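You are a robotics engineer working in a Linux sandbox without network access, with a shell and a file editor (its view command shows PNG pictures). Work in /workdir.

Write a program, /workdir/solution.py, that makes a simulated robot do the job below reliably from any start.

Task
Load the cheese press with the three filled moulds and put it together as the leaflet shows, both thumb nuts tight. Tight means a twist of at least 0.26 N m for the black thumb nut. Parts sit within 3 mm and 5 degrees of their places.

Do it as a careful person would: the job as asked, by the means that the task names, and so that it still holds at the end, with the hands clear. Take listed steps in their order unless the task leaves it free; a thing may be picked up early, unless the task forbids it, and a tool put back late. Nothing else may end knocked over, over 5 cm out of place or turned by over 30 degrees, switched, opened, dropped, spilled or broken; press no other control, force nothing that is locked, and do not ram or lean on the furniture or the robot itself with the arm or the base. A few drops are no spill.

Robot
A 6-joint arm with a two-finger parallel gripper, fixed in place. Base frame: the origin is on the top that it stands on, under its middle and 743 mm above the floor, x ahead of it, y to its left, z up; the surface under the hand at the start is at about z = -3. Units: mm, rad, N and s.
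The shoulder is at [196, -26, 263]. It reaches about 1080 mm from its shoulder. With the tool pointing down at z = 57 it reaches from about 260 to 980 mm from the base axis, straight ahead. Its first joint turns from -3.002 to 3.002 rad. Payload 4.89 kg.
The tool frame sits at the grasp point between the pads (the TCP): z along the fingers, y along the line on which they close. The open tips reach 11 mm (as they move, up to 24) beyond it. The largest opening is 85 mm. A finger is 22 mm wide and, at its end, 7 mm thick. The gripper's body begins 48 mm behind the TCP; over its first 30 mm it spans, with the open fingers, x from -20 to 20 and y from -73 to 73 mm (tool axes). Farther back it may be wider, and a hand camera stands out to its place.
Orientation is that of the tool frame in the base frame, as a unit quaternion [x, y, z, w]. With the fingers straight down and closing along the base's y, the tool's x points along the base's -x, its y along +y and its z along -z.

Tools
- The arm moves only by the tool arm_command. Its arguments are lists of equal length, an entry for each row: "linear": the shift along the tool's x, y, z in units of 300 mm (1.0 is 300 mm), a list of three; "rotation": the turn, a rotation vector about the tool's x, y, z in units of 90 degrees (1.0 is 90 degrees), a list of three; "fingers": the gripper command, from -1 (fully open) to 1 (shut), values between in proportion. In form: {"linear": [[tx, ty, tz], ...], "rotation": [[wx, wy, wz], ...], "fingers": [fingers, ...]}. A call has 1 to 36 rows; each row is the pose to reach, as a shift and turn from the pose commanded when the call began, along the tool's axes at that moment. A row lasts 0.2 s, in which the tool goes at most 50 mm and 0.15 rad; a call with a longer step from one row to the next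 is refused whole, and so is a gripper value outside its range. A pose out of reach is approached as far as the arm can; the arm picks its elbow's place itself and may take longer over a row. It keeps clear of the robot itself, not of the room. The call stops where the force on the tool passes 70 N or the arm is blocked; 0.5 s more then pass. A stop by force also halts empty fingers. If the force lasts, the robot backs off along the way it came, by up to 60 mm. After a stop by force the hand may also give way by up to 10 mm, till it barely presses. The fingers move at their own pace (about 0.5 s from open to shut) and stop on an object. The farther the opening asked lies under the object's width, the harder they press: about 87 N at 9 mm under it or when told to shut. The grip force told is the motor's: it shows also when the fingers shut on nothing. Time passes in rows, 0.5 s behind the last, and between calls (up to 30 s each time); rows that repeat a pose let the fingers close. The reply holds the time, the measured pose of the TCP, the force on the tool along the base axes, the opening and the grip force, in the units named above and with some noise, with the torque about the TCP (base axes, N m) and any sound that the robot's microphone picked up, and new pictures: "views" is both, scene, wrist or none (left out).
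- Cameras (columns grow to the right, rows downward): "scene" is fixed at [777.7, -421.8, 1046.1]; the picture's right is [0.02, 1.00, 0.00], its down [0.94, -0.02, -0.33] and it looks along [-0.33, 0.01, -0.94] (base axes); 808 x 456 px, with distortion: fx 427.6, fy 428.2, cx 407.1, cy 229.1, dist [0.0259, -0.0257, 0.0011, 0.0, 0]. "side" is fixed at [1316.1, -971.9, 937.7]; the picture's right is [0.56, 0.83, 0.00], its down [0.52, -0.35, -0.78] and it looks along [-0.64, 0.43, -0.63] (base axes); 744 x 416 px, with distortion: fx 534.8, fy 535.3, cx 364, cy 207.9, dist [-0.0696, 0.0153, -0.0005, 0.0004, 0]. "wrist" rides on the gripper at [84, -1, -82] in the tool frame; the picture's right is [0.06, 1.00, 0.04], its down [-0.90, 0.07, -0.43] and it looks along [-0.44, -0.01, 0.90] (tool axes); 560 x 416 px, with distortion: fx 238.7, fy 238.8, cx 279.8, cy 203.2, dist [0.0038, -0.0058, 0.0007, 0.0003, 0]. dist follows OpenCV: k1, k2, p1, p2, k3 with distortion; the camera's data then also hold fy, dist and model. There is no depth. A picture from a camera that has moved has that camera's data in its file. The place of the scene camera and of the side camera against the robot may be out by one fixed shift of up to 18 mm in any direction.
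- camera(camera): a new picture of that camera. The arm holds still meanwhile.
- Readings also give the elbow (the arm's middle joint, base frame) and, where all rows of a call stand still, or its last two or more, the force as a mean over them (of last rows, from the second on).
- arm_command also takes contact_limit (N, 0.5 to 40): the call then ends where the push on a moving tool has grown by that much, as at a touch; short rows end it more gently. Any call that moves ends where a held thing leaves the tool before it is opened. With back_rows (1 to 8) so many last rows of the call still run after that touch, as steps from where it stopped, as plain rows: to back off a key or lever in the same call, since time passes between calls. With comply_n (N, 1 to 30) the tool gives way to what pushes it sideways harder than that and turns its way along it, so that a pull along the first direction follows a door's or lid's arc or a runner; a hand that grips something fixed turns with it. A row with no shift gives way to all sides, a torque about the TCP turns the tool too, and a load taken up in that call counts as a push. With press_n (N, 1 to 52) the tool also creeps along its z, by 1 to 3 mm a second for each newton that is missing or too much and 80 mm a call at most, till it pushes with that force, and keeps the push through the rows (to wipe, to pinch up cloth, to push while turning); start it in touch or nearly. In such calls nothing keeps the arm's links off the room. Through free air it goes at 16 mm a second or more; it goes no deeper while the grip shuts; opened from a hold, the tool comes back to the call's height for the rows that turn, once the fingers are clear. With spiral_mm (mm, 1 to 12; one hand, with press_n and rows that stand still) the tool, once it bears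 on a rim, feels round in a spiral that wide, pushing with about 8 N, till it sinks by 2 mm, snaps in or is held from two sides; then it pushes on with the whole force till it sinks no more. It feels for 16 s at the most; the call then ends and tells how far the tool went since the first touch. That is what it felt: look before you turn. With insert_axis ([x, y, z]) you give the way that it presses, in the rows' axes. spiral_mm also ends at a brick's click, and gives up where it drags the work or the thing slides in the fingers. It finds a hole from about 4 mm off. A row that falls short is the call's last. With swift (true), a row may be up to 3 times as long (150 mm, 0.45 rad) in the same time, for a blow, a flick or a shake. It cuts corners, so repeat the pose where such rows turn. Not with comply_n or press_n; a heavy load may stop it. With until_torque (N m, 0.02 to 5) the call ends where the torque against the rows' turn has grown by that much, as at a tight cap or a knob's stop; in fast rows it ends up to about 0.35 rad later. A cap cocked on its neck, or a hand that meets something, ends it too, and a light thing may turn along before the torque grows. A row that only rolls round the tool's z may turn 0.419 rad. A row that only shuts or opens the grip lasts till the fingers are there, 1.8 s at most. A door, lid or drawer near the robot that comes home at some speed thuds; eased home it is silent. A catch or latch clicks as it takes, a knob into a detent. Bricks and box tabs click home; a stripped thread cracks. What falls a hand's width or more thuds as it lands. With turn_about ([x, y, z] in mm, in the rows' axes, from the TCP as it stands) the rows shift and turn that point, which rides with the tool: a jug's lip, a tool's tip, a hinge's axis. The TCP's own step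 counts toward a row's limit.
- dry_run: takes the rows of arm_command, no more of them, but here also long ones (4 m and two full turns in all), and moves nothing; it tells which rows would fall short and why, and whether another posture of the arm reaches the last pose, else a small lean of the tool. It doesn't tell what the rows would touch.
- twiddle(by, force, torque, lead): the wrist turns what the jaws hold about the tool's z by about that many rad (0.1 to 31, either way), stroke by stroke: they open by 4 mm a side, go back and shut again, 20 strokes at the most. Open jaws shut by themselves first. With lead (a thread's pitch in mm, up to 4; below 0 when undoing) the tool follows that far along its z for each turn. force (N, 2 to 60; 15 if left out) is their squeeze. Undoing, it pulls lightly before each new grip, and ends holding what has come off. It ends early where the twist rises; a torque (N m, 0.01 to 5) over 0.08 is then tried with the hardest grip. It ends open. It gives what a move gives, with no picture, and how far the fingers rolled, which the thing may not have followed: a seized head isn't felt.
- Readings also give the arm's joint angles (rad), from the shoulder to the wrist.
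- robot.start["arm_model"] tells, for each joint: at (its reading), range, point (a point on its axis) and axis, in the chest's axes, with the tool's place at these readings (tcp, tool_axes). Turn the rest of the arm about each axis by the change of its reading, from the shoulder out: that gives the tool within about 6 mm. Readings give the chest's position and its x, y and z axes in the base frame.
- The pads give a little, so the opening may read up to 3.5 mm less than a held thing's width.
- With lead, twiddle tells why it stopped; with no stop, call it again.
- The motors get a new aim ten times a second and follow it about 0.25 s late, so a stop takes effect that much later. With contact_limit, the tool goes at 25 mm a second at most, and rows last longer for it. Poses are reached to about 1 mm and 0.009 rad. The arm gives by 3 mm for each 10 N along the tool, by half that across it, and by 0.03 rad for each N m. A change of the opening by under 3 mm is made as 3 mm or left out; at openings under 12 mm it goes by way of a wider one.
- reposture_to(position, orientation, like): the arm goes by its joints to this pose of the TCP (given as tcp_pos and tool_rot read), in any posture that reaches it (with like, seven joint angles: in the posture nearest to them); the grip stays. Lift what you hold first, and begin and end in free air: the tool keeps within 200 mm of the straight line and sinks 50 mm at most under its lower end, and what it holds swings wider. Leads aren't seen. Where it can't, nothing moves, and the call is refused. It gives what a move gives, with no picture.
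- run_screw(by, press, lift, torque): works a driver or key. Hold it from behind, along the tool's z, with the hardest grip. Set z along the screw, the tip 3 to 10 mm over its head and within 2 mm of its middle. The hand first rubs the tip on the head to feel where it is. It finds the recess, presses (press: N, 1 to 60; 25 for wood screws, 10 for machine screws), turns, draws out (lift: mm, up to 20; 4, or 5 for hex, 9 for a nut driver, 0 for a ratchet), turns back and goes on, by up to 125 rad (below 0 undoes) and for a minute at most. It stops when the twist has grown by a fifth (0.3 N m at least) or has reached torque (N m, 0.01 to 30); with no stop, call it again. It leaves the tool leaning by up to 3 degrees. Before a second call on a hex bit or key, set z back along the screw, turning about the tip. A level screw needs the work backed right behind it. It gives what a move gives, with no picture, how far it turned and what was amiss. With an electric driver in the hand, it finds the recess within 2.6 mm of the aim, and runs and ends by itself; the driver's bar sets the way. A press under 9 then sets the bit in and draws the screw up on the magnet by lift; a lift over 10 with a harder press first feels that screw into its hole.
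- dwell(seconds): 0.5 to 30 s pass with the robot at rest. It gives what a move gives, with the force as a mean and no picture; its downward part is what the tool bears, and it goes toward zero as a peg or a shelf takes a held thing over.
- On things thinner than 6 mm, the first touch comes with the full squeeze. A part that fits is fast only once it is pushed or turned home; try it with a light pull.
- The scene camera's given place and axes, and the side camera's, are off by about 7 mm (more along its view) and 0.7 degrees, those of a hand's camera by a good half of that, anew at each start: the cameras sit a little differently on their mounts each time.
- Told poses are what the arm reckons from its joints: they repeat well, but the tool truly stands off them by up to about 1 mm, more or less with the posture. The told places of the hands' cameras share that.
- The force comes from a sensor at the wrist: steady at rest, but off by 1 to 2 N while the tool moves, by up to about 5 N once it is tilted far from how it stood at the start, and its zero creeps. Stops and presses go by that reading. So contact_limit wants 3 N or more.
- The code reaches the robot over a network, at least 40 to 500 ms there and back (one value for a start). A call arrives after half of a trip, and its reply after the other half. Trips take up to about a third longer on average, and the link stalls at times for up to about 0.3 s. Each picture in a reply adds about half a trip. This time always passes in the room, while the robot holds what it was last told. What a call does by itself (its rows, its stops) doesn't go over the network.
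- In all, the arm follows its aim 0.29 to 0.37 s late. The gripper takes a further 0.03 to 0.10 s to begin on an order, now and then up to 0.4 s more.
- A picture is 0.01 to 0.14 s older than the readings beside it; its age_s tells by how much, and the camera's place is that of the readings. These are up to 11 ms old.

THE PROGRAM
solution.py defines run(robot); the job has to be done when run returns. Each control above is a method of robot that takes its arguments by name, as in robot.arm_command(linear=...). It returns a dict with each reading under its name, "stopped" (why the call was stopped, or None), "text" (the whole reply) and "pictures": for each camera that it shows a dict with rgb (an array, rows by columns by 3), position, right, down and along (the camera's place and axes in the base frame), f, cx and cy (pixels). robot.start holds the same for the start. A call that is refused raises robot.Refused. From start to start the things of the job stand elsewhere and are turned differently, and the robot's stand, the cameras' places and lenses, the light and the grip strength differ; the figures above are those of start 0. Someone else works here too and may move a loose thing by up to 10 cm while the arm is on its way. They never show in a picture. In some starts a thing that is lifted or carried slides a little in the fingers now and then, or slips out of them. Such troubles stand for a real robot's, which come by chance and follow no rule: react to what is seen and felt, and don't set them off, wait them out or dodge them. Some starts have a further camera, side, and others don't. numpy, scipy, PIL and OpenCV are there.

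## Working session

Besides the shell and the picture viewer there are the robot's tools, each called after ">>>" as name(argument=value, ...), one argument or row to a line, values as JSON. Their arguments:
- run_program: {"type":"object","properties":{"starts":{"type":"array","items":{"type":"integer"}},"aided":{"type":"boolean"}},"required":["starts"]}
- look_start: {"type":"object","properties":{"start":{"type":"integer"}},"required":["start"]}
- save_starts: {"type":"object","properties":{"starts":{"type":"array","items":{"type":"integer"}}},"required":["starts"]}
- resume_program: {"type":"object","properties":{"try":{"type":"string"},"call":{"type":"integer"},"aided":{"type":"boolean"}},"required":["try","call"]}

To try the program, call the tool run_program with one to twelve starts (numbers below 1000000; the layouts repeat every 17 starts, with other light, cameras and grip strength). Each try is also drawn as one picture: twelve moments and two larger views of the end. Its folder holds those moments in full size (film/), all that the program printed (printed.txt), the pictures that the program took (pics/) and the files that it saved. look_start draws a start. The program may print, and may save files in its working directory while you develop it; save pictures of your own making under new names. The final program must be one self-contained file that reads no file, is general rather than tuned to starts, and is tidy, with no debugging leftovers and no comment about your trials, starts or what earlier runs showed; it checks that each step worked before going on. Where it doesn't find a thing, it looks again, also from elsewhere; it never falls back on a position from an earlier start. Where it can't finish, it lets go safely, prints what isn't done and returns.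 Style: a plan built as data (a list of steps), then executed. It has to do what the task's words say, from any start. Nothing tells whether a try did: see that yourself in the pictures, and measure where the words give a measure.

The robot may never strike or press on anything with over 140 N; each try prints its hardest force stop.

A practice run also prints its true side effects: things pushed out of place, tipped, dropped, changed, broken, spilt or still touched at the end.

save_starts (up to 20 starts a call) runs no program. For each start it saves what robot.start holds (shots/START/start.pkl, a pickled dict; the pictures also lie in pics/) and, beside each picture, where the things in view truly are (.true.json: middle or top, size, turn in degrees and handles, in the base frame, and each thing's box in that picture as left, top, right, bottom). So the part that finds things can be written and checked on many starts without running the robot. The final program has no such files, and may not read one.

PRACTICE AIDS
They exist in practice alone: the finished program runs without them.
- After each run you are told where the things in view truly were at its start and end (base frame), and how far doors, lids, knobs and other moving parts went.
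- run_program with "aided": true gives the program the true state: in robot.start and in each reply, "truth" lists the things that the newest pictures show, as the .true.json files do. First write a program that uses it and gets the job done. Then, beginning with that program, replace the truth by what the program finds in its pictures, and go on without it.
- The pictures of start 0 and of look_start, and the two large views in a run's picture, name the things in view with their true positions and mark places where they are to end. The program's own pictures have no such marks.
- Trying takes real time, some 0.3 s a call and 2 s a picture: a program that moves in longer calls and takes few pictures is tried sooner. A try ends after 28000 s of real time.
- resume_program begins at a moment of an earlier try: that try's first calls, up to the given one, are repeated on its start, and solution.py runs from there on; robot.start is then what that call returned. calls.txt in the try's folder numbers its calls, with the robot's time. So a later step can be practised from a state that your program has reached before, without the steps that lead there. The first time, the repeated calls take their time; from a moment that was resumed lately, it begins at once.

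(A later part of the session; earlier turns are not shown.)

```bash
cd /workdir && cat dev/debug.py dev/exp3.py build.sh tmp/ed.py tmp/story.py tmp/seg.py tmp/shown.py tmp/nuts.py; ls runs | tail -30
```

```text
# ---- development wrapper
import pickle as _pk, time as _tm, sys as _sys, traceback as _tb
np.set_printoptions(suppress=True, linewidth=200, precision=2)
_LOG=[]; _N=[0]; _F=open('dbg.txt','w'); _T=[0]
def _p(*a): print(f'[{_N[0]} {_T[0]:.0f}s]',*a,file=_F,flush=True)
def _d(t): return f"{t.kind.name} {t.at.round(1)} yaw {np.degrees(yaw_of(t.T)):.1f} tilt {np.degrees(tilt_of(t.T)):.1f} sc {t.score:.2f}" if t else None
def _rel(a,b):
    m=a.point((0,0,a.kind.height/2))-b.point((0,0,b.kind.height/2)); return f"d {m.round(2)} r {np.degrees(turn_of(a.T@inverse(b.T))).round(2)} sc {a.score:.2f}"
class _Spy:
    def __init__(s,r): s.r=r; s.start=r.start; s.Refused=r.Refused; s.drop=None
    def dropper(s,k):
        pts=np.vstack([[0,0,0],k['linear']])*300; d=np.cumsum(norm(np.diff(pts,axis=0)))
        if 'contact_limit' in k or 'press_n' in k: s.drop=None; return s.r.arm_command(**k)
        if d[-1]<s.drop: s.drop-=d[-1]; return s.r.arm_command(**k)
        i=int(np.argmax(d>=s.drop)); m=min(i+3,len(d)); f=k['fingers'][0]; s.drop=None; i=min(i+1,m-1)
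        s.r.arm_command(linear=k['linear'][:m],rotation=k['rotation'][:m],fingers=[f]*i+[max(f-.9,-1)]*(m-i))
        r=s.r.arm_command(linear=[[0,0,0]],rotation=[[0,0,0]],fingers=[f]); r['stopped']='INJECTED: the held thing left the tool'; return r
    def __getattr__(s,n):
        def call(**k):
            _N[0]+=1; r=s.dropper(k) if n=='arm_command' and s.drop else getattr(s.r,n)(**k); _T[0]=r.get('time',_T[0])
            if n!='camera':
                known=('stopped','mean force','time','tcp_pos','tool_rot','wrist_force','moment','opening','gripper_force','joint','elbow','chest')
                extra=[l for l in r['text'].split('\n') if not l.startswith(known)]
                _p('   .',n if n!='arm_command' else len(k['linear']),{a:b for a,b in k.items() if a not in('linear','rotation','fingers','insert_axis')} or '',r['tcp_pos'],'roll',r['joint angles'][6],'F',r['wrist_force'],'M',r['moment'],'o',r['opening'],r['gripper_force'],('STOP '+str(r['stopped']).split('; the commanded')[0]) if r['stopped'] else '',extra or '')
            if 'truth' in r: s.truth=r['truth']
            s.last=r
            return r
        return call
def _wrap(cls,name,after):
    f=getattr(cls,name,None)
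    if f is None: return
    def g(self,*a,**k):
        pre=dict(vars(self))
        try: r=f(self,*a,**k)
        except Trouble as e: _p('TROUBLE in',name,e); raise
        after(self,pre,r,*a); return r
    setattr(cls,name,g)
_WORD={NUT:'nut',SPRING:'spring',FOLLOWER:'follower',MOULD:'mould',STEEL:'steel top',WOOD:'wooden',BLOCK:'block'}
def _tr(s,th):
    t=min((t for t in s.robot.last.get('truth') or [] if _WORD[th.kind] in t['name']),key=lambda t:norm(th.middle-t['centre']),default=None)
    return f"TRUE off {(th.middle-t['centre']).round(1)} {[(k,v) for k,v in t.items() if 'tilt' in k]}" if t else ''
def _pack(t): return t and (t.kind.name,t.T,t.scale,t.score)
def _look(s,pre,v,*a):
    _LOG.append(dict(n=_N[0],tag=_sys._getframe(2).f_code.co_name,pictures=s.robot.last['pictures'],tool=v.tool,T=v.T,opening=v.opening,cast=v.cast,truth=s.robot.last.get('truth'),base=_pack(s.base),leaflet=_pack(s.leaflet),held=_pack(s.held),loose=[_pack(t) for t in s.loose],fitted=[_pack(t) for t in s.fitted.values()]))
_wrap(Cell,'look',_look); _wrap(Cell,'overview',_look)
_wrap(Cell,'calibrate',lambda s,p,r,*a:_p('calib',round(r,2),_d(s.base),round(s.base.scale*290,1),s.mount_error[:3,3],np.degrees(turn_of(s.mount_error))))
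_wrap(Cell,'find_parts',lambda s,p,r,*a:_p('leaflet',_d(s.leaflet),'\n   '+'\n   '.join(map(_d,s.loose))))
_wrap(Cell,'scan',lambda s,p,r,*a:_p('scan +',[_d(t) for t in s.loose if t not in p['loose']],'-',[_d(t) for t in p['loose'] if all(norm(t.at-u.at)>20 for u in s.loose)]))
_wrap(Cell,'inspect',lambda s,p,r,*a:_p('inspect',_sys._getframe(2).f_code.co_name,_d(a[0]),'->',_d(r),_tr(s,r or a[0])))
_wrap(Cell,'suspects',lambda s,p,r,*a:_p('suspects',a[1],[(t.middle.round().tolist(),round(float(t.score),2)) for t in sorted(r,key=lambda t:-t.score)[:5]]))
_wrap(Job,'sits',lambda s,p,r,*a:_p('  sits',r,_rel(a[0],s.in_place(a[1]))) if norm(a[0].at-s.in_place(a[1]).at)<30 else 0)
_wrap(Job,'set_down',lambda s,p,r,*a:_p('set_down',_d(s.loose[-1])))
_wrap(Job,'plan_rest',lambda s,p,r,*a:_p('  rest',r[:3,3],'lean',round(np.degrees(-np.arcsin(r[2,0])))))
_wrap(Job,'press_yaw',lambda s,p,r,*a:_p('  press yaw',np.degrees(r).round(2),round(_SB[-1],2)))
_wrap(Job,'approach',lambda s,p,r,*a:_p('approach',_d(r)))
_wrap(Job,'plan_grip',lambda s,p,r,*a:_p('  grip',a[0].kind.name,round(r[0],1),'lean',round(np.degrees(-np.arcsin(r.T[2,0]))),'w',round(r.width),'open',round(r.opening),'depth',round(r.depth),'slack',round(r.slack,1)))
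_wrap(Job,'take',lambda s,p,r,*a:_p('held',_d(s.held),'seen',_rel(s.held_seen,s.held)))
_wrap(Job,'lower',lambda s,p,r,*a:_p('lowered',r,a[0].kind.name,s.base.local((s.arm.T@s.held.T)[:3,3])-(a[0].x,0,a[0].seat),'F',s.arm.force))
_wrap(Job,'feel_in',lambda s,p,r,*a:_p('  spiral ->',round(s.felt(),1)))
_wrap(Job,'feel_plate',lambda s,p,r,*a:_p('plate',s.plate,'seen',s.base.point(PLATE*UP)[2]))
_wrap(Job,'shows_well',lambda s,p,r,*a:_p('  shows',_sys._getframe(2).f_code.co_name,a[0].kind.name,round(r,2)))
_wrap(Job,'check_hold',lambda s,p,r,*a:_p('  hold',r,'' if r else 'SLIDE '+_rel(s.held,p['held'])))
_wrap(Job,'check_base',lambda s,p,r,*a:_p('  base',r,_rel(s.base,p['base']),[round(x,2) for x in _SB[-2:]]))
_SB=[]
_wrap(Job,'see_base',lambda s,p,r,*a:_SB.append(float(r.score)))
_wrap(Job,'start_thread',lambda s,p,r,*a:_p('thread',r,s.arm.force))
for _n in ('screw','level','tighten'): _wrap(Job,_n,lambda s,p,r,*a,_n=_n:_p(_n,r,{k:round(float(v)/2/np.pi,2) for k,v in s.turned.items()}))
for _n in ('fit','seat','reach_for','refind_base','grip_nut','find_press','travel','line_up'): _wrap(Job,_n,lambda *a:0)
_ex=Job.execute
def _execute(s,step):
    _p('=== STEP',describe(step),step.x,'real',round(_tm.time()-_T0)); _pk.dump(_LOG,open('log.pkl','wb')) if 0 else 0
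    return _ex(s,step)
Job.execute=_execute
_T0=_tm.time()
_run=run
def run(robot):
    t0=_tm.time()
    try: _run(_Spy(robot))
    except Exception: _p(_tb.format_exc()); print(_tb.format_exc()[-400:])
    finally:
        _p('real',round(_tm.time()-t0),'cpu',round(_tm.process_time())); _pk.dump(_LOG,open('log.pkl','wb'))

_lu=Job.line_up; _done=set(); _rng=[]
def _line_up(s,step):
    if not _rng: _rng.append(np.random.default_rng(int(abs(s.robot.start['pictures']['scene']['position'][0])*10)))
    if step not in _done and _rng[0].random()<_CHANCE[step.kind]: s.robot.drop=_rng[0].uniform(15,170)
    _done.add(step)
    try: return _lu(s,step)
    finally: s.robot.drop=None
Job.line_up=_line_up
_CHANCE={BLOCK:.3,MOULD:.5,FOLLOWER:.4,WOOD:.5,STEEL:.5,SPRING:.8,NUT:.8}
#!/bin/bash
cd /workdir; cat dev/[a-z]_*.py > solution.py; [ "$1" = final ] || cat dev/debug.py >> solution.py; python3 -m py_compile solution.py
def sub(path, old, new):
    s=open(path).read(); assert s.count(old)==1,(path,old[:60],s.count(old)); open(path,'w').write(s.replace(old,new))
def between(path, a, b, new):
    s=open(path).read(); i=s.index(a); j=s.index(b,i); open(path,'w').write(s[:i]+new+s[j:])
A,B,C,S,E,F,G,D=['dev/'+n+'.py' for n in ('a_head','b_arm','c_shapes','d_see','e_find','f_cell','g_job','debug')]
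import sys,re
for run in sys.argv[1:]:
    print('==',run,end=''); last=None; step=''
    for l in open(run+'/dbg.txt'):
        m=re.match(r'\[(\d+) (\d+)s\] (.*)',l)
        if not m: continue
        n,t=m[1],m[3]; o=None
        if 'STEP' in t: step=f"\n [{n}] "+t[9:].split(' real')[0]+':'
        elif 'INJECTED: the' in t and 'TROUBLE' not in t: o='DROP'
        elif 'left the tool' in t and 'TROUBLE' not in t: o='SLIP'
        elif t.startswith('suspects'): o='s'
        elif t.startswith('inspect'):
            k=re.search(r'-> .*tilt (\S+) sc (\S+)',t); o='i'+t.split()[1][0]+(f"({float(k[1]):.0f},{k[2]})" if k else '-')
        elif t.startswith('set_down'): o='set'+re.search(r'tilt (\d+)',t)[1]
        elif 'SLIDE' in t: o='slide'
        elif t.startswith('  spiral'): o='sp'
        elif t.startswith('  base False'): o='basemoved'
        elif t.startswith('lowered False'): o='NOTIN'
        elif t.startswith('TROUBLE'):
            msg=' '.join(t.split()[3:])
            if (n,msg)!=last and 'left the tool' not in msg: o=f'<{n} {msg[4:50]}>'
            last=(n,msg)
        elif t.startswith('real'): o='\n '+t; step=''
        if o: print(step+' '+o,end=''); step=''
    print()
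import sys,re
a,b=int(sys.argv[2]),int(sys.argv[3])
for l in open('runs/'+sys.argv[1]+'/dbg.txt'):
    m=re.match(r'\[(\d+) (\d+)s\] (.*)',l)
    if m and a<=int(m[1])<=b:
        t=re.sub(r'\s+',' ',m[3]).replace(', ',',').replace("'contact_limit'",'cl').replace('stopped in row ','r').replace('the push on the tool','push')
        if not t.startswith('TROUBLE in') or len(sys.argv)>4 or True: print(m[1],t[:190])
# shown.py RUN "[call numbers]" scale ncols : pictures with the models drawn in
exec(open('dev/load.py').read())
L=pickle.load(open('runs/'+sys.argv[1]+'/log.pkl','rb')); sc=float(sys.argv[3]); ims=[]
for n in eval(sys.argv[2]):
    r=min(L,key=lambda r:abs(r['n']-n)); v=log_view(r)
    im=cv2.resize(list(r['pictures'].values())[0]['rgb'],None,fx=sc,fy=sc,interpolation=cv2.INTER_CUBIC).copy()
    th=[unpack(t) for t in [r['base']]+r['loose']+r['fitted']]
    if r['held']: h=unpack(r['held']); th.append(h.moved(v.tool@h.T))
    for t in th if len(sys.argv)<6 else []:
        P=t.point(t.kind.edges(t.local(v.T[:3,3]))[0]); ok=v.shows(P)
        for o in th:
            if o is not t: ok&=~o.hides(v.T[:3,3],P)
        for p in v.project(P[ok]): im[min(int((p[1]+.5)*sc),len(im)-1),int((p[0]+.5)*sc)]=(255,0,255)
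    cv2.putText(im,f"{r['n']} {r['tag']}",(5,20),0,0.6,(255,255,0),2); ims.append(cv2.resize(im,(int(560*sc),int(416*sc))))
sheet(ims,int(sys.argv[4]))
import sys,re
for run in sys.argv[1:]:
    print('=====',run); on=False; row=[]
    def flush():
        global row
        if row: print('    ',' '.join(row)); row=[]
    for l in open(run+'/dbg.txt'):
        if 'STEP level' in l: on=True
        if 'TRUTH' in l and not on: print(l[:230].rstrip())
        if not on: continue
        if 'Traceback' in l: break
        m=re.search(r'\. (\d+) (\{.*\})? ?\[(.*?)\] roll (\S+) F \[(.*?)\] M \[(.*?)\] o (\S+) (\S+)(.*)',l)
        if m:
            F=eval(m[5]); M=eval(m[6])
            if float(m[8])>5: row.append(f"{float(m[4]):.2f}:{M[2]:.2f}"+(f"(F{F[0]:.0f},{F[1]:.0f},{F[2]:.0f})" if max(map(abs,F))>5 else '')+('!' if 'STOP' in m[9] else ''))
            elif row and row[-1]!='|': row.append('|')
        elif 'STEP' in l or 'TRUTH' in l: flush(); print(l[:230].rstrip())
    flush()
015_start4
016_start0
016_start15
016_start3
017_start0
017_start1
017_start11
017_start15
017_start2
017_start3
017_start6
017_start8
018_start10
018_start12
018_start13
018_start2
018_start5
018_start6
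018_start7
018_start9
019_start10
019_start11
019_start12
019_start2
019_start3
019_start4
019_start5
019_start6
019_start7
019_start9
```

```bash
cd /workdir && python3 tmp/nuts.py runs/019_start{3,4,5,6,7,10,11} | cut -c1-900; ls runs/019_start6; cat runs/019_start6/printed.txt | tail -30
```

```text
===== runs/019_start3
[555 1135s] === STEP level thumb nut 122.0 real 1477
     -2.83:0.00 2.88:-0.03 | -2.83:-0.02 2.88:0.01 | -2.83:-0.02 2.88:-0.02 | -2.83:0.00 2.81:-0.10! -1.50:-0.03(F-8,-0,5) | -2.82:0.03 2.87:-0.03 | -2.83:-0.01 2.87:-0.03 | -2.83:0.00 2.88:0.04 | -2.82:-0.04(F6,2,3) 0.93:-0.09!
[598 1264s] === STEP tighten thumb nut -122.0 real 1787
     -2.83:-0.02 -2.83:0.00(F-1,2,8) -2.81:0.05(F-1,2,8) -2.79:0.08(F-0,2,8) -2.77:0.06(F-0,2,8) -2.63:0.14(F-0,1,8) -2.57:0.12(F-0,2,8) -2.50:0.12(F-0,1,8) -2.44:0.14(F-0,2,8) -2.39:0.17(F-1,1,8) -2.33:0.15(F-1,2,8) -2.27:0.18(F-1,2,8) -2.21:0.15(F-1,2,8) -2.15:0.18(F-0,2,7) -2.09:0.18(F-1,1,8) -2.03:0.16(F-1,2,8) -1.97:0.21(F-1,2,8) -1.94:0.22(F-1,2,8) -1.93:0.19(F-0,2,8) -1.91:0.20(F-1,2,8) -1.89:0.24(F-1,2,8) -1.87:0.22(F-1,2,8) -1.84:0.21(F-1,2,8) -1.83:0.23(F-1,2,8) -1.81:0.19(F-1,2,8) -1.78:0.23(F-1,1,8) -1.77:0.25(F-1,2,8) -1.75:0.22(F-0,2,8) -1.72:0.25(F-0,1,8) -1.71:0.30(F-1,1,8) -1.68:0.25(F-1,1,8) -1.67:0.28(F-1,2,8) -1.65:0.25(F-0,1,8) -1.62:0.25(F-0,2,8) -1.61:0.28(F-0,2,8) -1.59:0.25(F-0,1,8) -1.57:0.27(F-0,1,8) -1.55:0.25(F-1,1,8) -1.53:0.27(F-1,2,8) -1.51:0.26(F-1,2,7) -1.49:0.25(F-1,2,8) -1.47:0.28(F-1,2,8) -1.45:0.27(F-4,4,8) -1.43:0.27(F-4,4,8) -1.41:0.26(F-4,4,8) -1.
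[699 1371s] === STEP tighten thumb nut 122.0 real 2136
     -2.83:0.00 -2.83:0.12(F-5,-2,8) -2.81:0.13(F-6,-2,8) -2.80:0.16(F-9,-3,9) -2.77:0.11(F-6,-1,8) -2.72:0.46(F-3,1,10) -2.69:-0.05(F-6,-0,9) -2.67:0.05(F-8,-1,12) -2.65:0.00(F-6,-1,10) -2.51:0.22(F-7,-1,10) -2.49:0.48(F1,2,5) -2.47:0.16(F-7,-0,10) -2.46:0.46(F-2,1,7) -2.43:0.59 -2.41:0.59(F0,0,7) -2.39:0.62(F1,0,5) |
[725 1404s] === STEP tighten thumb nut -122.0 real 2224
     -2.83:-0.28 -2.83:0.01(F2,6,6) -2.81:-0.03(F-8,1,12) -2.80:0.56(F-1,-2,6) -2.78:0.74(F1,2,6) -2.77:0.94 |
[740 1425s] === STEP tighten thumb nut 122.0 real 2260
     -2.82:0.41 -2.82:-0.06(F-2,3,10) -2.81:-0.09(F-5,4,16) -2.79:0.32(F-3,5,11) -2.77:0.27(F-4,0,10) -2.76:0.25(F-5,-2,9) -2.74:0.59(F2,-0,6) -2.72:0.44(F-2,1,10) -2.70:0.62(F2,0,7) -2.68:0.05(F-7,2,14) -2.65:0.25(F-1,3,10) -2.63:0.76 |
[761 1451s] === STEP stand back 0.0 real 2328
===== runs/019_start4
[467 991s] === STEP level thumb nut 122.0 real 1398
     -2.83:0.00 2.88:-0.04 | -2.83:-0.01 2.88:-0.04 | -2.82:-0.02 2.88:-0.06 | -2.82:-0.03 0.27:-0.12! | 2.87:-0.05 -0.99:-0.06 | -2.82:-0.03 2.88:0.00 | -2.82:-0.02 2.88:-0.04 | -2.82:-0.04 1.50:-0.14!
[510 1119s] === STEP tighten thumb nut -122.0 real 1700
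     -2.83:-0.03 -2.83:-0.03(F-1,2,7) -2.81:0.08(F-1,2,8) -2.79:0.11(F-1,2,7) -2.78:0.09(F-1,1,8) -2.72:0.11(F-1,2,8) -2.66:0.12(F-1,1,8) -2.60:0.13(F-2,2,8) -2.54:0.14(F-1,1,8) -2.48:0.15(F-1,2,8) -2.42:0.15(F-1,1,7) -2.36:0.17(F-1,1,8) -2.30:0.19(F-1,1,8) -2.24:0.20(F-1,1,8) -2.22:0.15(F-2,2,8) -2.20:0.18(F-1,2,8) -2.18:0.15(F-1,1,8) -2.12:0.20(F-1,1,8) -2.10:0.18(F-1,2,8) -2.08:0.18(F-1,1,8) -2.06:0.19(F-1,1,7) -2.00:0.21(F-1,1,8) -1.98:0.21(F-1,1,8) -1.96:0.21(F-1,1,8) -1.94:0.25(F-2,2,8) -1.92:0.21(F-1,1,7) -1.90:0.24(F-2,2,8) -1.88:0.21(F-1,1,7) -1.86:0.25(F-2,2,9) -1.84:0.24(F-1,1,7) -1.82:0.26(F-2,1,8) -1.80:0.26(F-1,1,8) -1.78:0.22(F-2,2,8) -1.76:0.26(F-1,2,7) -1.74:0.23(F-2,2,8) -1.72:0.25(F-2,2,8) -1.70:0.26(F-2,1,7) -1.68:0.27(F-2,2,8) -1.66:0.24(F-3,2,8) -1.64:0.25(F-2,2,7) -1.62:0.26(F-2,2,8) -1.60:0.28(F-2,3,8) -1.58:0.25(F-2,2,8) -1.56:0.27(F-2,2,8) -1.54:0.29(F-2,2,7) -1
[600 1225s] === STEP tighten thumb nut 122.0 real 2080
     -2.82:-0.11 -2.82:-0.08(F-0,1,8) -2.81:0.23(F-0,0,8) -2.80:0.43(F4,3,6) -2.78:0.42(F3,0,6) -2.76:0.38(F1,0,7) -2.73:0.49(F4,3,5) -2.72:0.48(F4,2,6) -2.70:0.49 -2.68:0.41(F2,1,7) -2.66:0.37(F2,2,7) -2.64:0.48(F4,2,5) -2.62:0.49(F3,2,6) -2.60:0.49 -2.58:0.43(F1,2,9) -2.56:0.48 -2.54:0.47(F-3,0,6) -2.52:0.40(F-2,0,6) -2.50:0.40(F-3,1,7) -2.48:0.38(F1,0,5) -2.46:0.47(F-1,1,8) -2.44:0.42(F-1,0,5) -2.42:0.51 -2.40:0.60 -2.38:0.46 -2.36:0.36 -2.34:0.52(F-2,0,5) -2.32:0.38 -2.30:0.45 -2.28:0.62 -2.26:0.29 -2.24:0.55 -2.22:0.44 -2.20:0.40 -2.18:0.42 -2.15:0.51 -2.14:0.43 -2.12:0.41 -2.10:0.49 -2.07:0.58 -2.06:0.37 -2.04:0.49 -2.02:0.48 -1.99:0.36 -1.97:0.34 -1.95:0.39 -1.93:0.43 -1.91:0.43 -1.90:0.40 -1.88:0.68 -1.86:0.51 -1.84:0.63 |
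[673 1310s] === STEP tighten thumb nut -122.0 real 2348
     -2.82:0.28 -2.82:-0.23(F-6,1,9) -2.82:0.57(F-4,-1,8) -2.81:0.39(F-5,-0,9) -2.79:0.64(F-5,-1,9) -2.77:0.56(F-6,0,9) -2.75:0.83(F-5,-2,6) |
[690 1335s] === STEP tighten thumb nut 122.0 real 2401
     -2.82:0.23(F5,2,0) -2.82:-0.19(F3,2,7) -2.82:0.27(F3,2,6) -2.81:0.58 -2.79:0.64(F3,2,6) -2.77:0.66(F4,2,6) |
[703 1354s] === STEP stand back 0.0 real 2437
===== runs/019_start5
[640 1232s] === STEP level thumb nut 122.0 real 1622
     -2.83:-0.01 2.88:0.00 | -2.82:0.00 2.88:0.02 | -2.82:0.00 2.87:0.03 | -2.82:0.00 2.75:-0.09! -1.55:-0.04 | -2.83:0.02 2.88:0.02 | -2.83:0.00 2.88:0.02 | -2.83:0.02 1.37:-0.09!
[678 1340s] === STEP tighten thumb nut -122.0 real 1870
     -2.83:-0.09 -2.83:-0.14(F-1,1,7) -2.81:0.05(F1,1,6) -2.79:-0.02(F-5,0,5) -2.77:0.11 -2.71:0.03(F-4,0,6) -2.65:0.09(F-2,1,5) -2.59:0.18 -2.53:0.07(F-2,1,6) -2.48:0.20(F-0,1,6) -2.46:0.21 -2.43:0.06(F-2,2,6) -2.42:0.21 -2.40:0.10(F-2,1,6) -2.38:0.22 -2.35:0.19(F-1,1,6) -2.34:0.24(F0,2,6) -2.31:0.21(F-1,1,6) -2.29:0.23(F-1,1,6) -2.28:0.24(F-0,1,7) -2.25:0.21 -2.23:0.23 -2.22:0.26 -2.20:0.22 -2.18:0.24 -2.16:0.22(F0,-1,5) -2.14:0.17(F-0,0,6) -2.12:0.26 -2.10:0.24(F-2,2,7) -2.08:0.20(F-2,2,8) -2.06:0.17(F-1,1,8) -2.03:0.19(F-1,2,8) -2.02:0.25 -2.00:0.20 -1.98:0.29(F-1,3,6) -1.96:0.26(F-1,4,7) -1.94:0.31 -1.91:0.29(F-1,3,5) -1.90:0.18(F-0,-0,5) -1.87:0.30 -1.86:0.23 -1.84:0.29 -1.81:0.20(F1,-0,5) -1.80:0.28 -1.78:0.26(F3,-6,0) -1.76:0.29 -1.74:0.31 -1.72:0.31 -1.70:0.27 -1.68:0.20 -1.66:0.31 -1.64:0.33 -1.62:0.25 -1.60:0.37 -1.58:0.33 -1.56:0.31(F-0,-6,0) -1.54:0.36 -1.52:0.36 -1.50:0.32(
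[771 1432s] === STEP tighten thumb nut 122.0 real 2188
     -2.83:-0.27(F-6,-1,3) -2.82:-0.10(F-6,0,9) -2.81:0.19(F-8,-1,8) -2.80:0.46(F-6,-0,9) -2.78:0.32(F-8,-1,8) -2.77:0.53(F-8,-1,8) -2.75:0.72(F-6,-1,7) -2.73:0.71(F-4,-1,7) |
[789 1454s] === STEP tighten thumb nut -122.0 real 2229
     -2.83:0.27 -2.82:-0.23(F-3,2,8) -2.82:0.49(F1,1,6) -2.81:0.47 -2.79:0.70 |
[804 1473s] === STEP tighten thumb nut 122.0 real 2260
     -2.82:0.00 -2.82:0.00(F-4,-1,6) -2.82:0.58(F-4,-0,8) -2.81:0.46(F-5,-1,7) -2.79:0.60(F-5,-1,8) -2.76:0.41(F-4,-1,6) -2.74:0.55(F-4,-1,6) -2.72:0.61(F-4,-1,5) -2.71:0.70(F-5,-2,6) |
[824 1495s] === STEP stand back 0.0 real 2304
===== runs/019_start6
[745 1535s] === STEP level thumb nut 122.0 real 2133
     -2.82:0.01 1.72:-0.39! 0.60:-0.05 | -2.82:0.03 2.88:0.08 | -2.83:0.00 -0.87:-0.08!
[766 1586s] === STEP tighten thumb nut -122.0 real 2231
     -2.83:0.00 -2.83:0.01(F-0,1,6) -2.81:0.08(F-1,1,6) -2.80:0.10(F-0,1,6) -2.77:0.12(F-0,0,6) -2.72:0.09(F-0,0,6) -2.65:0.10(F-0,1,6) -2.59:0.13(F-0,1,6) -2.53:0.13(F-0,0,6) -2.48:0.13(F-0,1,6) -2.41:0.13(F-0,1,6) -2.36:0.13(F-0,0,6) -2.29:0.12(F-0,1,6) -2.23:0.12(F-0,0,6) -2.17:0.14(F-1,0,5) -2.12:0.16(F-1,0,6) -2.05:0.14(F-0,0,6) -1.99:0.14(F-1,0,6) -1.94:0.17(F-1,0,6) -1.88:0.13(F-0,0,6) -1.81:0.17(F-1,0,6) -1.76:0.16(F-1,1,6) -1.69:0.15(F-1,0,6) -1.64:0.15(F-1,1,6) -1.58:0.16(F-0,1,6) -1.52:0.18(F0,1,6) -1.46:0.17(F-1,1,6) -1.40:0.17(F-1,0,6) -1.33:0.20(F-0,0,6) -1.32:0.18(F-1,1,6) -1.29:0.17(F-1,1,5) -1.27:0.18(F-1,1,5) -1.22:0.18(F-0,1,6) -1.16:0.18 -1.10:0.15(F-3,3,6) -1.03:0.17 -0.98:0.19 -0.91:0.23 -0.90:0.19 -0.87:0.20 -0.85:0.15(F-1,3,5) -0.83:0.15 -0.81:0.18 -0.76:0.17(F-0,2,5) -0.69:0.19 -0.63:0.21 -0.61:0.21 -0.59:0.20 -0.57:0.25 -0.57:0.76 |
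[821 1641s] === STEP tighten thumb nut 122.0 real 2392
     -2.83:-0.02 -2.83:-0.21(F-2,-0,6) -2.82:0.43(F0,2,8) -2.81:0.99 |
[835 1660s] === STEP tighten thumb nut -122.0 real 2421
     -2.82:0.01 -2.82:-0.01(F1,-1,6) -2.82:0.38(F-2,0,6) -2.81:0.81(F-3,0,6) |
[849 1678s] === STEP tighten thumb nut 122.0 real 2451
     -2.83:0.18 -2.83:-0.13(F1,1,9) -2.82:-0.02(F-3,2,9) -2.81:0.80(F2,4,6) |
[860 1693s] === STEP stand back 0.0 real 2476
===== runs/019_start7
[659 1220s] === STEP level thumb nut 122.0 real 1585
     -2.82:0.00 2.88:-0.04 | -2.83:-0.01 2.88:-0.06 | -2.83:-0.02 2.88:-0.01 | -2.83:-0.01 2.88:0.09 | -2.83:0.01 -2.54:-0.15! | 2.87:-0.06 -1.50:-0.06(F-6,5,3) | -2.83:-0.05 2.88:0.00 | -2.83:-0.02 2.88:-0.04 | -2.83:-0.08 2.87:0.05 | -2.82:-0.02 -2.44:-0.15!
[710 1363s] === STEP tighten thumb nut -122.0 real 1900
     -2.83:-0.04 -2.83:-0.11(F-3,-1,7) -2.81:0.09(F-2,2,7) -2.79:0.04(F-0,1,7) -2.77:0.08(F-1,1,7) -2.62:0.15(F-2,1,7) -2.56:0.15(F-1,1,7) -2.51:0.15(F-1,1,7) -2.44:0.16(F-2,2,7) -2.38:0.18(F-2,1,6) -2.33:0.19(F-2,2,8) -2.27:0.20(F-2,2,7) -2.24:0.19(F-1,2,7) -2.22:0.16(F-2,1,7) -2.20:0.19(F-1,1,6) -2.15:0.19(F-2,2,8) -2.08:0.24(F-2,2,7) -2.06:0.18(F-1,0,6) -2.04:0.19(F-2,3,7) -2.02:0.24(F-2,2,8) -2.00:0.21(F0,1,6) -1.98:0.22(F-2,2,8) -1.97:0.23(F-1,2,6) -1.95:0.21(F-2,1,7) -1.93:0.21(F-1,2,7) -1.91:0.22(F-0,1,7) -1.89:0.25(F-2,2,7) -1.86:0.25(F-3,2,8) -1.84:0.29(F-0,2,7) -1.83:0.25(F-2,0,6) -1.81:0.26(F-1,2,7) -1.78:0.22(F-1,-1,6) -1.77:0.25(F-2,3,8) -1.75:0.22(F1,-0,6) -1.73:0.23(F-3,1,8) -1.71:0.26(F-0,1,7) -1.69:0.30(F-2,1,8) -1.67:0.30(F-2,1,8) -1.65:0.33(F-3,1,9) -1.62:0.33(F-1,-0,6) -1.61:0.33(F-3,3,10) -1.59:0.33(F-1,1,7) -1.57:0.32(F-0,1,8) -1.54:0.29(F-0,0,7) -1.52:0.32(F1,1,7) 
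[804 1451s] === STEP tighten thumb nut 122.0 real 2206
     -2.82:0.20 -2.82:0.06(F-5,3,9) -2.81:-0.19(F-9,2,10) -2.79:-0.10(F-8,2,11) -2.77:0.32(F-4,4,8) -2.75:0.23(F-4,2,7) -2.73:0.22(F-5,2,8) -2.71:0.26(F-4,2,7) -2.69:0.31 -2.67:0.32 -2.65:-0.06(F-10,3,10) -2.63:0.26(F-4,1,5) -2.62:0.03(F-8,2,8) -2.60:0.06(F-9,3,11) -2.57:0.12(F-10,3,11) -2.52:0.56 -2.50:0.16(F-6,1,6) -2.47:0.37 -2.45:0.54 -2.43:0.42(F-8,2,4) -2.42:0.57 -2.40:0.16(F-9,3,10) -2.37:0.52 -2.35:0.20(F-8,4,8) -2.33:0.58 -2.32:0.24(F-5,6,7) -2.30:0.37(F-7,6,3) -2.28:0.53(F-4,5,1) -2.25:0.35(F-7,6,2) -2.24:0.65 -2.21:0.52(F-6,3,0) -2.20:0.19(F-6,7,3) -2.18:0.36(F-9,7,1) -2.16:0.58(F-6,4,0) -2.14:0.45(F-7,6,0) -2.12:0.43(F-11,9,4) -2.10:0.27(F-10,8,4) -2.08:0.38(F-8,8,2) -2.06:0.67(F-6,6,0) -2.04:0.70(F-5,4,0) |
[857 1505s] === STEP tighten thumb nut -122.0 real 2374
     -2.82:-0.42 -2.82:-0.22(F4,1,6) -2.82:0.61(F5,2,5) -2.81:0.40(F2,2,7) -2.80:1.07(F2,1,6) |
[870 1523s] === STEP tighten thumb nut 122.0 real 2404
     -2.82:-0.44 -2.83:-0.11(F-0,3,10) -2.82:0.17(F-5,3,10) -2.80:0.61 -2.78:0.37(F1,1,8) -2.76:0.33(F1,1,6) -2.74:0.63 -2.72:0.75(F1,0,5) |
[886 1542s] === STEP stand back 0.0 real 2445
===== runs/019_start10
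[720 1305s] === STEP level thumb nut 122.0 real 1765
     -2.82:0.01 2.87:-0.02 | -2.82:0.00 0.80:-0.09! -1.15:-0.03 | -2.82:0.01 2.88:-0.01 | -2.83:0.03 2.88:0.06 | -2.83:0.02 -0.70:-0.09!
[748 1379s] === STEP tighten thumb nut -122.0 real 1927
     -2.83:-0.07 -2.83:-0.05(F-2,-1,7) -2.81:0.05(F0,0,7) -2.79:0.12(F0,2,7) -2.77:0.10(F-2,1,8) -2.71:0.14(F-1,1,7) -2.66:0.17(F-0,2,7) -2.60:0.18(F-0,2,7) -2.54:0.14(F-1,0,7) -2.48:0.18(F-1,0,7) -2.42:0.16(F0,1,7) -2.36:0.18(F1,0,7) -2.30:0.17(F-0,1,6) -2.24:0.19(F-0,1,7) -2.18:0.20(F-1,1,8) -2.15:0.18(F-0,1,7) -2.13:0.17(F-1,1,7) -2.11:0.24(F0,1,6) -2.09:0.23(F-1,1,7) -2.08:0.18(F-0,2,7) -2.06:0.17(F-1,1,7) -2.04:0.17(F-1,1,8) -1.99:0.53(F-1,-0,8) -1.97:0.58(F-0,-0,7) -1.95:0.53(F-2,1,8) -1.93:0.71(F-1,1,8) |
[780 1410s] === STEP tighten thumb nut 122.0 real 2021
     -2.83:0.07 -2.83:-0.12(F-1,2,8) -2.82:0.15(F-1,1,9) -2.80:0.36(F-1,1,9) -2.77:0.34(F-1,0,6) -2.76:0.32(F0,0,5) -2.74:0.39(F-0,0,6) -2.72:0.40(F-0,0,5) -2.70:0.42(F-0,0,6) -2.67:0.42(F-4,-1,6) -2.66:0.40(F-2,-3,5) -2.64:0.48 -2.62:0.42(F-4,-1,6) -2.60:0.49(F-3,-1,5) -2.58:0.42(F-4,-0,6) -2.56:0.40(F-2,-3,6) -2.54:0.47(F-3,-1,5) -2.52:0.50 -2.50:0.51(F-3,-2,6) -2.48:0.55(F-2,-2,5) -2.46:0.58(F-4,-2,6) -2.44:0.47(F-4,-2,7) -2.42:0.48(F-4,-0,8) -2.40:0.52(F-2,-3,6) -2.38:0.47(F-5,-1,7) -2.36:0.61 -2.34:0.49(F-4,0,9) -2.32:0.60(F-5,-1,7) |
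[821 1446s] === STEP tighten thumb nut -122.0 real 2132
     -2.82:-0.04 -2.82:-0.08(F-2,0,8) -2.81:0.29(F-2,-1,8) -2.80:0.42(F-1,0,8) -2.78:0.48(F-1,0,8) -2.76:0.49(F-2,0,9) -2.74:0.59(F-1,-0,8) -2.72:0.59(F-1,0,8) |
[837 1464s] === STEP tighten thumb nut 122.0 real 2172
     -2.82:-0.11 -2.82:-0.15(F-1,2,11) -2.82:0.43(F-1,0,9) -2.80:0.46(F-0,0,9) -2.78:0.44(F-1,1,8) -2.76:0.56(F-1,-0,9) -2.74:0.55(F-1,0,9) -2.72:0.40(F-1,1,10) -2.70:0.66(F-0,-0,8) -2.68:0.61(F1,-2,8) |
[856 1484s] === STEP stand back 0.0 real 2222
===== runs/019_start11
[600 1126s] === STEP level thumb nut 122.0 real 1487
     -2.83:0.00 2.87:0.03 | -2.83:0.02 2.87:-0.02 | -2.83:0.00 0.49:-0.12! -2.41:-0.05(F1,-5,-0) | -2.82:0.01 2.88:0.03 | -2.83:0.02 2.88:-0.02 | -2.83:0.02 2.53:-0.12!
[633 1218s] === STEP tighten thumb nut -122.0 real 1707
     -2.84:-0.02 -2.84:-0.01(F-1,1,6) -2.82:0.08(F-1,0,6) -2.80:0.03(F-3,-1,6) -2.78:-0.06(F-4,-2,7) -2.63:0.20(F-4,-2,7) -2.61:0.12(F-2,-1,6) -2.59:0.20(F-1,0,6) -2.57:0.19(F2,2,6) -2.55:0.09(F-1,0,6) -2.53:0.05(F-3,-1,8) -2.47:0.16(F0,1,6) -2.41:0.18(F0,2,6) -2.35:0.15(F-2,0,7) -2.29:0.17(F-0,1,6) -2.23:0.20(F-1,1,6) -2.21:0.20(F-1,1,6) -2.19:0.19(F-1,1,6) -2.17:0.23(F-1,1,6) -2.15:0.23(F-0,1,6) -2.13:0.23(F-1,1,6) -2.12:0.18(F-1,1,6) -2.09:0.20(F-0,1,5) -2.07:0.18(F-1,1,6) -2.05:0.20(F-1,1,6) -2.04:0.18(F-0,0,7) -2.01:0.18(F1,1,6) -1.99:0.20(F-0,0,6) -1.97:0.21(F1,1,6) -1.95:0.26(F1,0,6) -1.94:0.20(F-0,0,6) -1.92:0.20(F1,1,5) -1.89:0.21 -1.87:0.20(F1,0,5) -1.85:0.22 -1.83:0.22(F0,0,6) -1.81:0.21(F0,0,5) -1.79:0.23(F1,0,5) -1.77:0.23(F1,1,6) -1.75:0.25(F2,-0,6) -1.73:0.26 -1.71:0.30(F1,1,5) -1.70:0.49 -1.69:0.85(F-0,0,6) |
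[683 1268s] === STEP tighten thumb nut 122.0 real 1861
     -2.82:-0.21 -2.82:-0.18(F-4,-0,10) -2.82:0.21(F-5,0,10) -2.80:0.37(F-5,-0,10) -2.78:0.33(F-4,1,8) -2.76:0.30(F-5,0,10) -2.74:0.41(F-4,-0,9) -2.72:0.39(F-2,-1,8) -2.70:0.36(F-4,0,8) -2.68:0.61 -2.66:0.57 -2.64:0.64 |
[704 1291s] === STEP tighten thumb nut -122.0 real 1910
     -2.83:0.12 -2.82:-0.11(F-4,-2,7) -2.82:0.15(F-4,-1,6) -2.81:0.59(F-2,-0,7) -2.78:0.63(F-1,-0,6) -2.76:0.41 -2.74:0.56 -2.72:0.67 -2.71:0.72 |
[721 1310s] === STEP tighten thumb nut 122.0 real 1951
     -2.82:-0.04 -2.82:0.00(F-0,0,7) -2.81:-0.03(F-3,0,8) -2.80:0.36(F-3,-0,9) -2.78:0.45(F-3,-0,9) -2.76:0.48(F-2,-0,6) -2.75:0.58 -2.72:0.70 |
[737 1328s] === STEP stand back 0.0 real 1989
calls.txt
dbg.txt
film
film.png
log.pkl
pics
printed.txt
solution.py
The press is loaded and put together, and both thumb nuts are tight.
```

```bash
cd /workdir && python3 tmp/story.py runs/019_* | cut -c1-400
```

```text
== runs/019_start10
 [84] fit mould 68.0: DROP s ih(77,0.92) ia(78,0.93) set40 ia(0,0.96)
 [177] fit follower -68.0: DROP s s s ih(0,0.79)
 [222] fit follower 68.0: DROP s ih(0,0.78)
 [288] fit spring -122.0: DROP s ih(1,0.77) ih(90,0.64)
 [342] fit spring 122.0: ia(89,0.65) <354 fingers met something beside the spring> <356 fingers met something beside the spring> ia(89,0.64) set89 ia(88,0.66) set0 DROP s ih(89,0.67) ia(91,0.68) set0
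 [476] fit steel bar 0.0: DROP s ih(2,0.81)
 [521] fit thumb nut -122.0: DROP s ih(180,0.90)
 [581] fit thumb nut 122.0: ia(179,0.88) set95 ia(90,0.63) set0 DROP s ih(51,0.62) ia(52,0.59) set0 NOTIN sp 
 real 2224 cpu 190
== runs/019_start11
 [25] fit drip block 0.0: DROP s ih(0,0.86) slide
 [71] fit mould 0.0: DROP s ih(11,0.92) slide
 [116] fit mould -68.0: ia(11,0.88) slide
 [161] fit follower 0.0: DROP s ih(0,0.75)
 [267] fit spring -122.0: ic(5,0.60)
 [296] fit spring 122.0: DROP s ih(92,0.66) ia(88,0.63) set0
 [386] fit thumb nut -122.0: DROP s ih(1,0.79) ih(90,0.57) ia(89,0.58) set0
 [477] fit thumb nut 122.0: DROP s s s ih(152,0.68) ia(152,0.73) slide set87 ia(91,0.56) <538 fingers met something beside the thumb nut> <540 fingers met something beside the thumb nut> ia(93,0.55) set0 
 real 1993 cpu 164
== runs/019_start12
 [26] fit drip block 0.0: DROP s ih(0,0.86)
 [70] fit mould 0.0: DROP s ih(0,0.87) slide
 [138] fit mould 68.0: DROP s ih(88,0.86) ia(88,0.87) set0
 [207] fit follower 0.0: DROP s ih(0,0.71)
 [252] fit follower -68.0: DROP s ih(18,0.37) slide
 [299] fit follower 68.0: ia(109,0.67) set44 ia(0,0.78)
 [368] fit spring -122.0: DROP s ih(2,0.81) s s s ih(2,0.79) s s s s s s s s s <423 e is no way to a pose>
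 [446] fit spring 122.0: s s s s s s s s s s s s s s s <475 arm was stopped on its way (None)> s s s s s s s s s s s s s s s <507 arm was stopped on its way (None)> s s s s s s s s s s s s s s s <539 arm was stopped on its way (None)> s s s s s s s s s s s s s s s <571 arm was stopped on its way (None)> s s s s s s s s s s s s s s s <602 arm was stopped on its way (None)> s s s s s s s s s s s s s
 real 1553 cpu 157
== runs/019_start2
 [25] fit drip block 0.0: DROP s ih(1,0.88)
 [69] fit mould 0.0: DROP s ih(88,0.91) ia(88,0.92) set0
 [138] fit mould -68.0: DROP s ih(0,0.89)
 [184] fit mould 68.0: DROP s ih- ih- s ih- ih- s ih- ih- s ih- ih- s ih- ih- s ih- ih- s ih- ih- s ih- ih- s ih- ih- s ih- ih- s ih- ih- s ih- ih- s ih- ih- <428 arm was stopped on its way (None)> s ih- ih- s ih- ih- s ih- ih- s ih- ih- s ih- ih- s ih- ih- s ih- ih- s ih- ih- s ih- ih- s ih- ih- <608 arm was stopped on its way (None)> s ih- ih- s ih- ih- s ih- ih- s ih- ih- s ih- ih- s ih- ih- s 
 real 3558 cpu 729
== runs/019_start3
 [64] fit mould -68.0: DROP s ih(88,0.93)
 [110] fit mould 68.0: ia(89,0.92) slide set0 DROP s ih(89,0.94) ia(89,0.92) set0 slide
 [265] fit wooden bar 0.0: DROP s ih(0,0.70)
 [311] fit spring -122.0: slide
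 [335] fit spring 122.0: DROP s ih(0,0.73)
 [403] fit thumb nut -122.0: DROP s ih(1,0.74) ih(52,0.64)
 [472] fit thumb nut 122.0: ia(53,0.63) set0 DROP s ih(0,0.64)
 [725] tighten thumb nut -122.0: basemoved 
 real 2331 cpu 150
== runs/019_start4
 [86] fit mould 68.0: SLIP <98 mould has left the fingers> s ih(1,0.88)
 [130] fit follower 0.0: DROP s ih(109,0.68)
 [175] fit follower -68.0: sp
 [196] fit follower 68.0: ia(109,0.69) set0
 [239] fit wooden bar 0.0: basemoved
 [262] fit spring -122.0: DROP s ih(2,0.79) ih(1,0.74) basemoved
 [318] fit spring 122.0: DROP s ih(1,0.74)
 [419] fit thumb nut 122.0: basemoved NOTIN slide sp
 [467] level thumb nut 122.0: basemoved
 [600] tighten thumb nut 122.0: basemoved
 [673] tighten thumb nut -122.0: basemoved 
 real 2441 cpu 96
== runs/019_start5
 [44] fit mould 0.0: DROP s s s ih(0,0.87)
 [130] fit follower 0.0: DROP s s s ih(0,0.80) ih(0,0.81) s ih(0,0.74) ih(0,0.78) s ih(128,0.68)
 [230] fit follower 68.0: ia(128,0.68) set83 ia(109,0.69) SLIP s ih(0,0.78)
 [303] fit wooden bar 0.0: DROP s ih(2,0.73)
 [349] fit spring -122.0: DROP s ih(0,0.78) basemoved
 [397] fit spring 122.0: DROP s ih(90,0.68) ia(89,0.68) set0
 [467] fit steel bar 0.0: SLIP <479 steel bar has left the fingers> s ih(3,0.79)
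 [511] fit thumb nut -122.0: DROP s ih(3,0.77) ih(30,0.45)
 [579] fit thumb nut 122.0: ia(51,0.63) set0 basemoved
 [771] tighten thumb nut 122.0: basemoved
 [789] tighten thumb nut -122.0: basemoved
 [804] tighten thumb nut 122.0: basemoved 
 real 2308 cpu 174
== runs/019_start6
 [25] fit drip block 0.0: sp basemoved
 [45] fit mould 0.0: sp NOTIN basemoved sp
 [73] fit mould -68.0: DROP s ih(89,0.90) ia(89,0.91) set0 basemoved
 [186] fit follower -68.0: sp
 [207] fit follower 68.0: DROP s ih(0,0.75)
 [274] fit spring -122.0: DROP s ih(1,0.78) ih(0,0.75)
 [328] fit spring 122.0: DROP s ih(0,0.75) sp
 [393] fit thumb nut -122.0: DROP s ih(179,0.72)
 [453] fit thumb nut 122.0: ia(179,0.73) set94 ia(89,0.62) <487 thumb nut has moved> <489 thumb nut has moved> ia(89,0.62) <502 thumb nut has moved> <504 thumb nut has moved> ia(90,0.63) set0 DROP s ih(179,0.78) ia(179,0.76) set95 ia(3,0.38) <588 thumb nut has moved> <590 thumb nut has moved> ia(15,0.37) <603 thumb nut has moved> <605 thumb nut has moved> ia(90,0.51) set0 SLIP s ih(1,0.72) NOTIN s
 [745] level thumb nut 122.0: basemoved
 [821] tighten thumb nut 122.0: basemoved
 [835] tighten thumb nut -122.0: basemoved 
 real 2480 cpu 223
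== runs/019_start7
 [44] fit mould 0.0: DROP s ih(88,0.87)
 [109] fit mould 68.0: ia(88,0.93) set0 SLIP <144 mould has left the fingers> s ih(0,0.93)
 [197] fit follower -68.0: DROP s ih(0,0.81)
 [263] fit wooden bar 0.0: DROP s ih(3,0.80)
 [309] fit spring -122.0: DROP s ih(86,0.61)
 [355] fit spring 122.0: ia(88,0.62) set53 ia(90,0.63) set0 DROP s ih- ih(88,0.66) ia(90,0.60) set0
 [478] fit steel bar 0.0: DROP s ih(4,0.75) ia(4,0.77) ic(7,0.68) <536 steel bar does not sit in its place> ia(6,0.66)
 [563] fit thumb nut -122.0: DROP s ih(0,0.75) 
 real 2449 cpu 158
== runs/019_start9
 [25] fit drip block 0.0: DROP s ih(0,0.85)
 [69] fit mould 0.0: DROP s ih(0,0.90)
 [114] fit mould -68.0: DROP s ih(0,0.88)
 [159] fit mould 68.0: DROP s ih(89,0.94) ia(91,0.94) set0
 [227] fit follower 0.0: DROP s ih(1,0.73) ih(109,0.65)
 [280] fit follower -68.0: DROP s s s ih(0,0.71)
 [325] fit follower 68.0: ia(109,0.63) set0 DROP s ih(108,0.67) ia(108,0.67) set0
 [417] fit wooden bar 0.0: basemoved sp sp sp sp sp basemoved ic(4,0.63) <459 wooden bar does not sit in its place> ia(4,0.65) basemoved
 [510] fit spring 122.0: DROP s ih(90,0.63) ia(90,0.64) set0
 [579] fit steel bar 0.0: DROP s s s s s ih(3,0.45) s ih- s s ih(13,0.50) ia(26,0.61) <649 fingers met something beside the steel bar> <651 fingers met something beside the steel bar> ia(38,0.73) <665 fingers met something beside the steel bar> <667 fingers met something beside the steel bar> ia(49,0.54) <680 steel bar has moved> <682 steel bar has moved> ia(49,0.66) <695 steel bar has moved> <697
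 real 1855 cpu 265
```

View /workdir/start0/pics/000_scene.png

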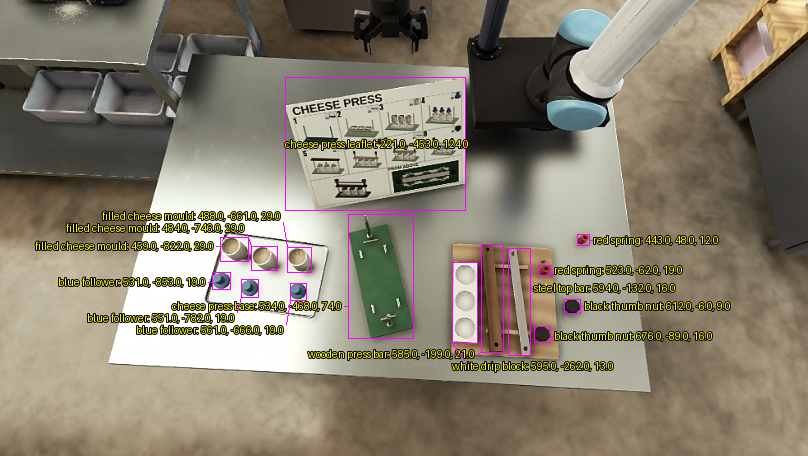

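```bash
cd /workdir && for r in runs/01[6789]_*; do echo -n "$r: "; grep -E "lowered .*nut" $r/dbg.txt | sed -E 's/\[([0-9]+) [0-9]+s\] lowered/\1/; s/thumb nut//; s/ +/ /g' | tr '\n' ';' ; echo; done | cut -c1-420
```

```text
runs/016_start0: 42 True [ 0.17 0.63 -3.39] F [-0.3 0. 0.9];134 True [-0.03 0.28 -2.24] F [0.8 0.6 0.9];
runs/016_start15: 42 True [-0.04 0.76 -2.64] F [-0.6 0.2 1. ];128 True [ 0.48 0.59 -1.41] F [0.8 0.5 1.2];
runs/016_start3: 42 True [-0.03 -0.07 -1.32] F [0.1 0.3 0.8];138 True [ 0.88 0.19 -0.47] F [-0.1 2.1 1.3];
runs/017_start0: 273 True [-0.11 0.27 -2.33] F [-2.4 0. -1.4];313 True [ 0.06 0.07 -1.38] F [-0.4 1.4 -1.8];
runs/017_start1: 272 True [0.43 1.05 1.78] F [-2.3 -2. 0.3];314 True [0.16 0.06 1.88] F [-0.5 0. -4.1];
runs/017_start11: 
runs/017_start15: 273 True [-0.42 0.79 -1.37] F [-3.4 2.3 -2.6];312 True [0.11 0.08 0.11] F [-0.5 1. -3.6];
runs/017_start2: 
runs/017_start3: 
runs/017_start6: 
runs/017_start8: 310 False [0.51 0.55 5.94] F [ 0.76 0.14 -0.46];322 True [-1.71 0.57 0.35] F [ 0.5 1.4 -0.9];363 True [-1.05 0.57 1.44] F [-4.3 1.9 1.4];
runs/018_start10: 
runs/018_start12: 
runs/018_start13: 
runs/018_start2: 
runs/018_start5: 
runs/018_start6: 
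runs/018_start7: 
runs/018_start9: 
runs/019_start10: 566 True [ 0.65 0.53 -0.81] F [-1.7 -1.5 1.7];695 False [-0.28 -0.4 5.47] F [ 0.47 -0.53 0.13];705 True [ 0.59 1.03 -1.08] F [ 0.3 0.7 -0.2];
runs/019_start11: 462 True [-0.02 0.5 0.8 ] F [-1.2 -3.4 -1.7];585 True [ 0.65 0.4 -0.25] F [-5.2 -0.9 -2.6];
runs/019_start12: 
runs/019_start2: 
runs/019_start3: 457 True [0.47 0.41 0.65] F [-1.2 0.3 -2.8];540 True [0.9 0.18 0.95] F [-4.5 3.9 -3.1];
runs/019_start4: 404 True [-0.96 0.87 1.05] F [-3.5 1.2 0.9];440 False [ 0.33 -0.24 5.26] F [ 0.35 -0.18 -0.3 ];452 True [-0.96 1.72 0.65] F [-2.1 -1.6 1.1];
runs/019_start5: 564 True [-0.22 1.21 -0.53] F [-4. -4.5 -3.3];625 True [-0.99 0.64 0.78] F [-1.4 -1.7 -1. ];
runs/019_start6: 438 True [ 0.32 0.56 -0.44] F [-0.2 -0.5 -0.8];675 False [-0.4 0.32 5.89] F [ 0.5 -0.93 -0.37];684 False [ 5. 1.82 -1.11] F [-3.38 -2.83 0.98];730 True [ 0.31 -0.19 2.11] F [ -0.3 1.6 -12.6];
runs/019_start7: 609 True [0.01 0.44 0.9 ] F [-0.3 0.9 -3.6];644 True [ 1.16 -1. 1.28] F [-3.5 4.1 0.7];
runs/019_start9: 
```

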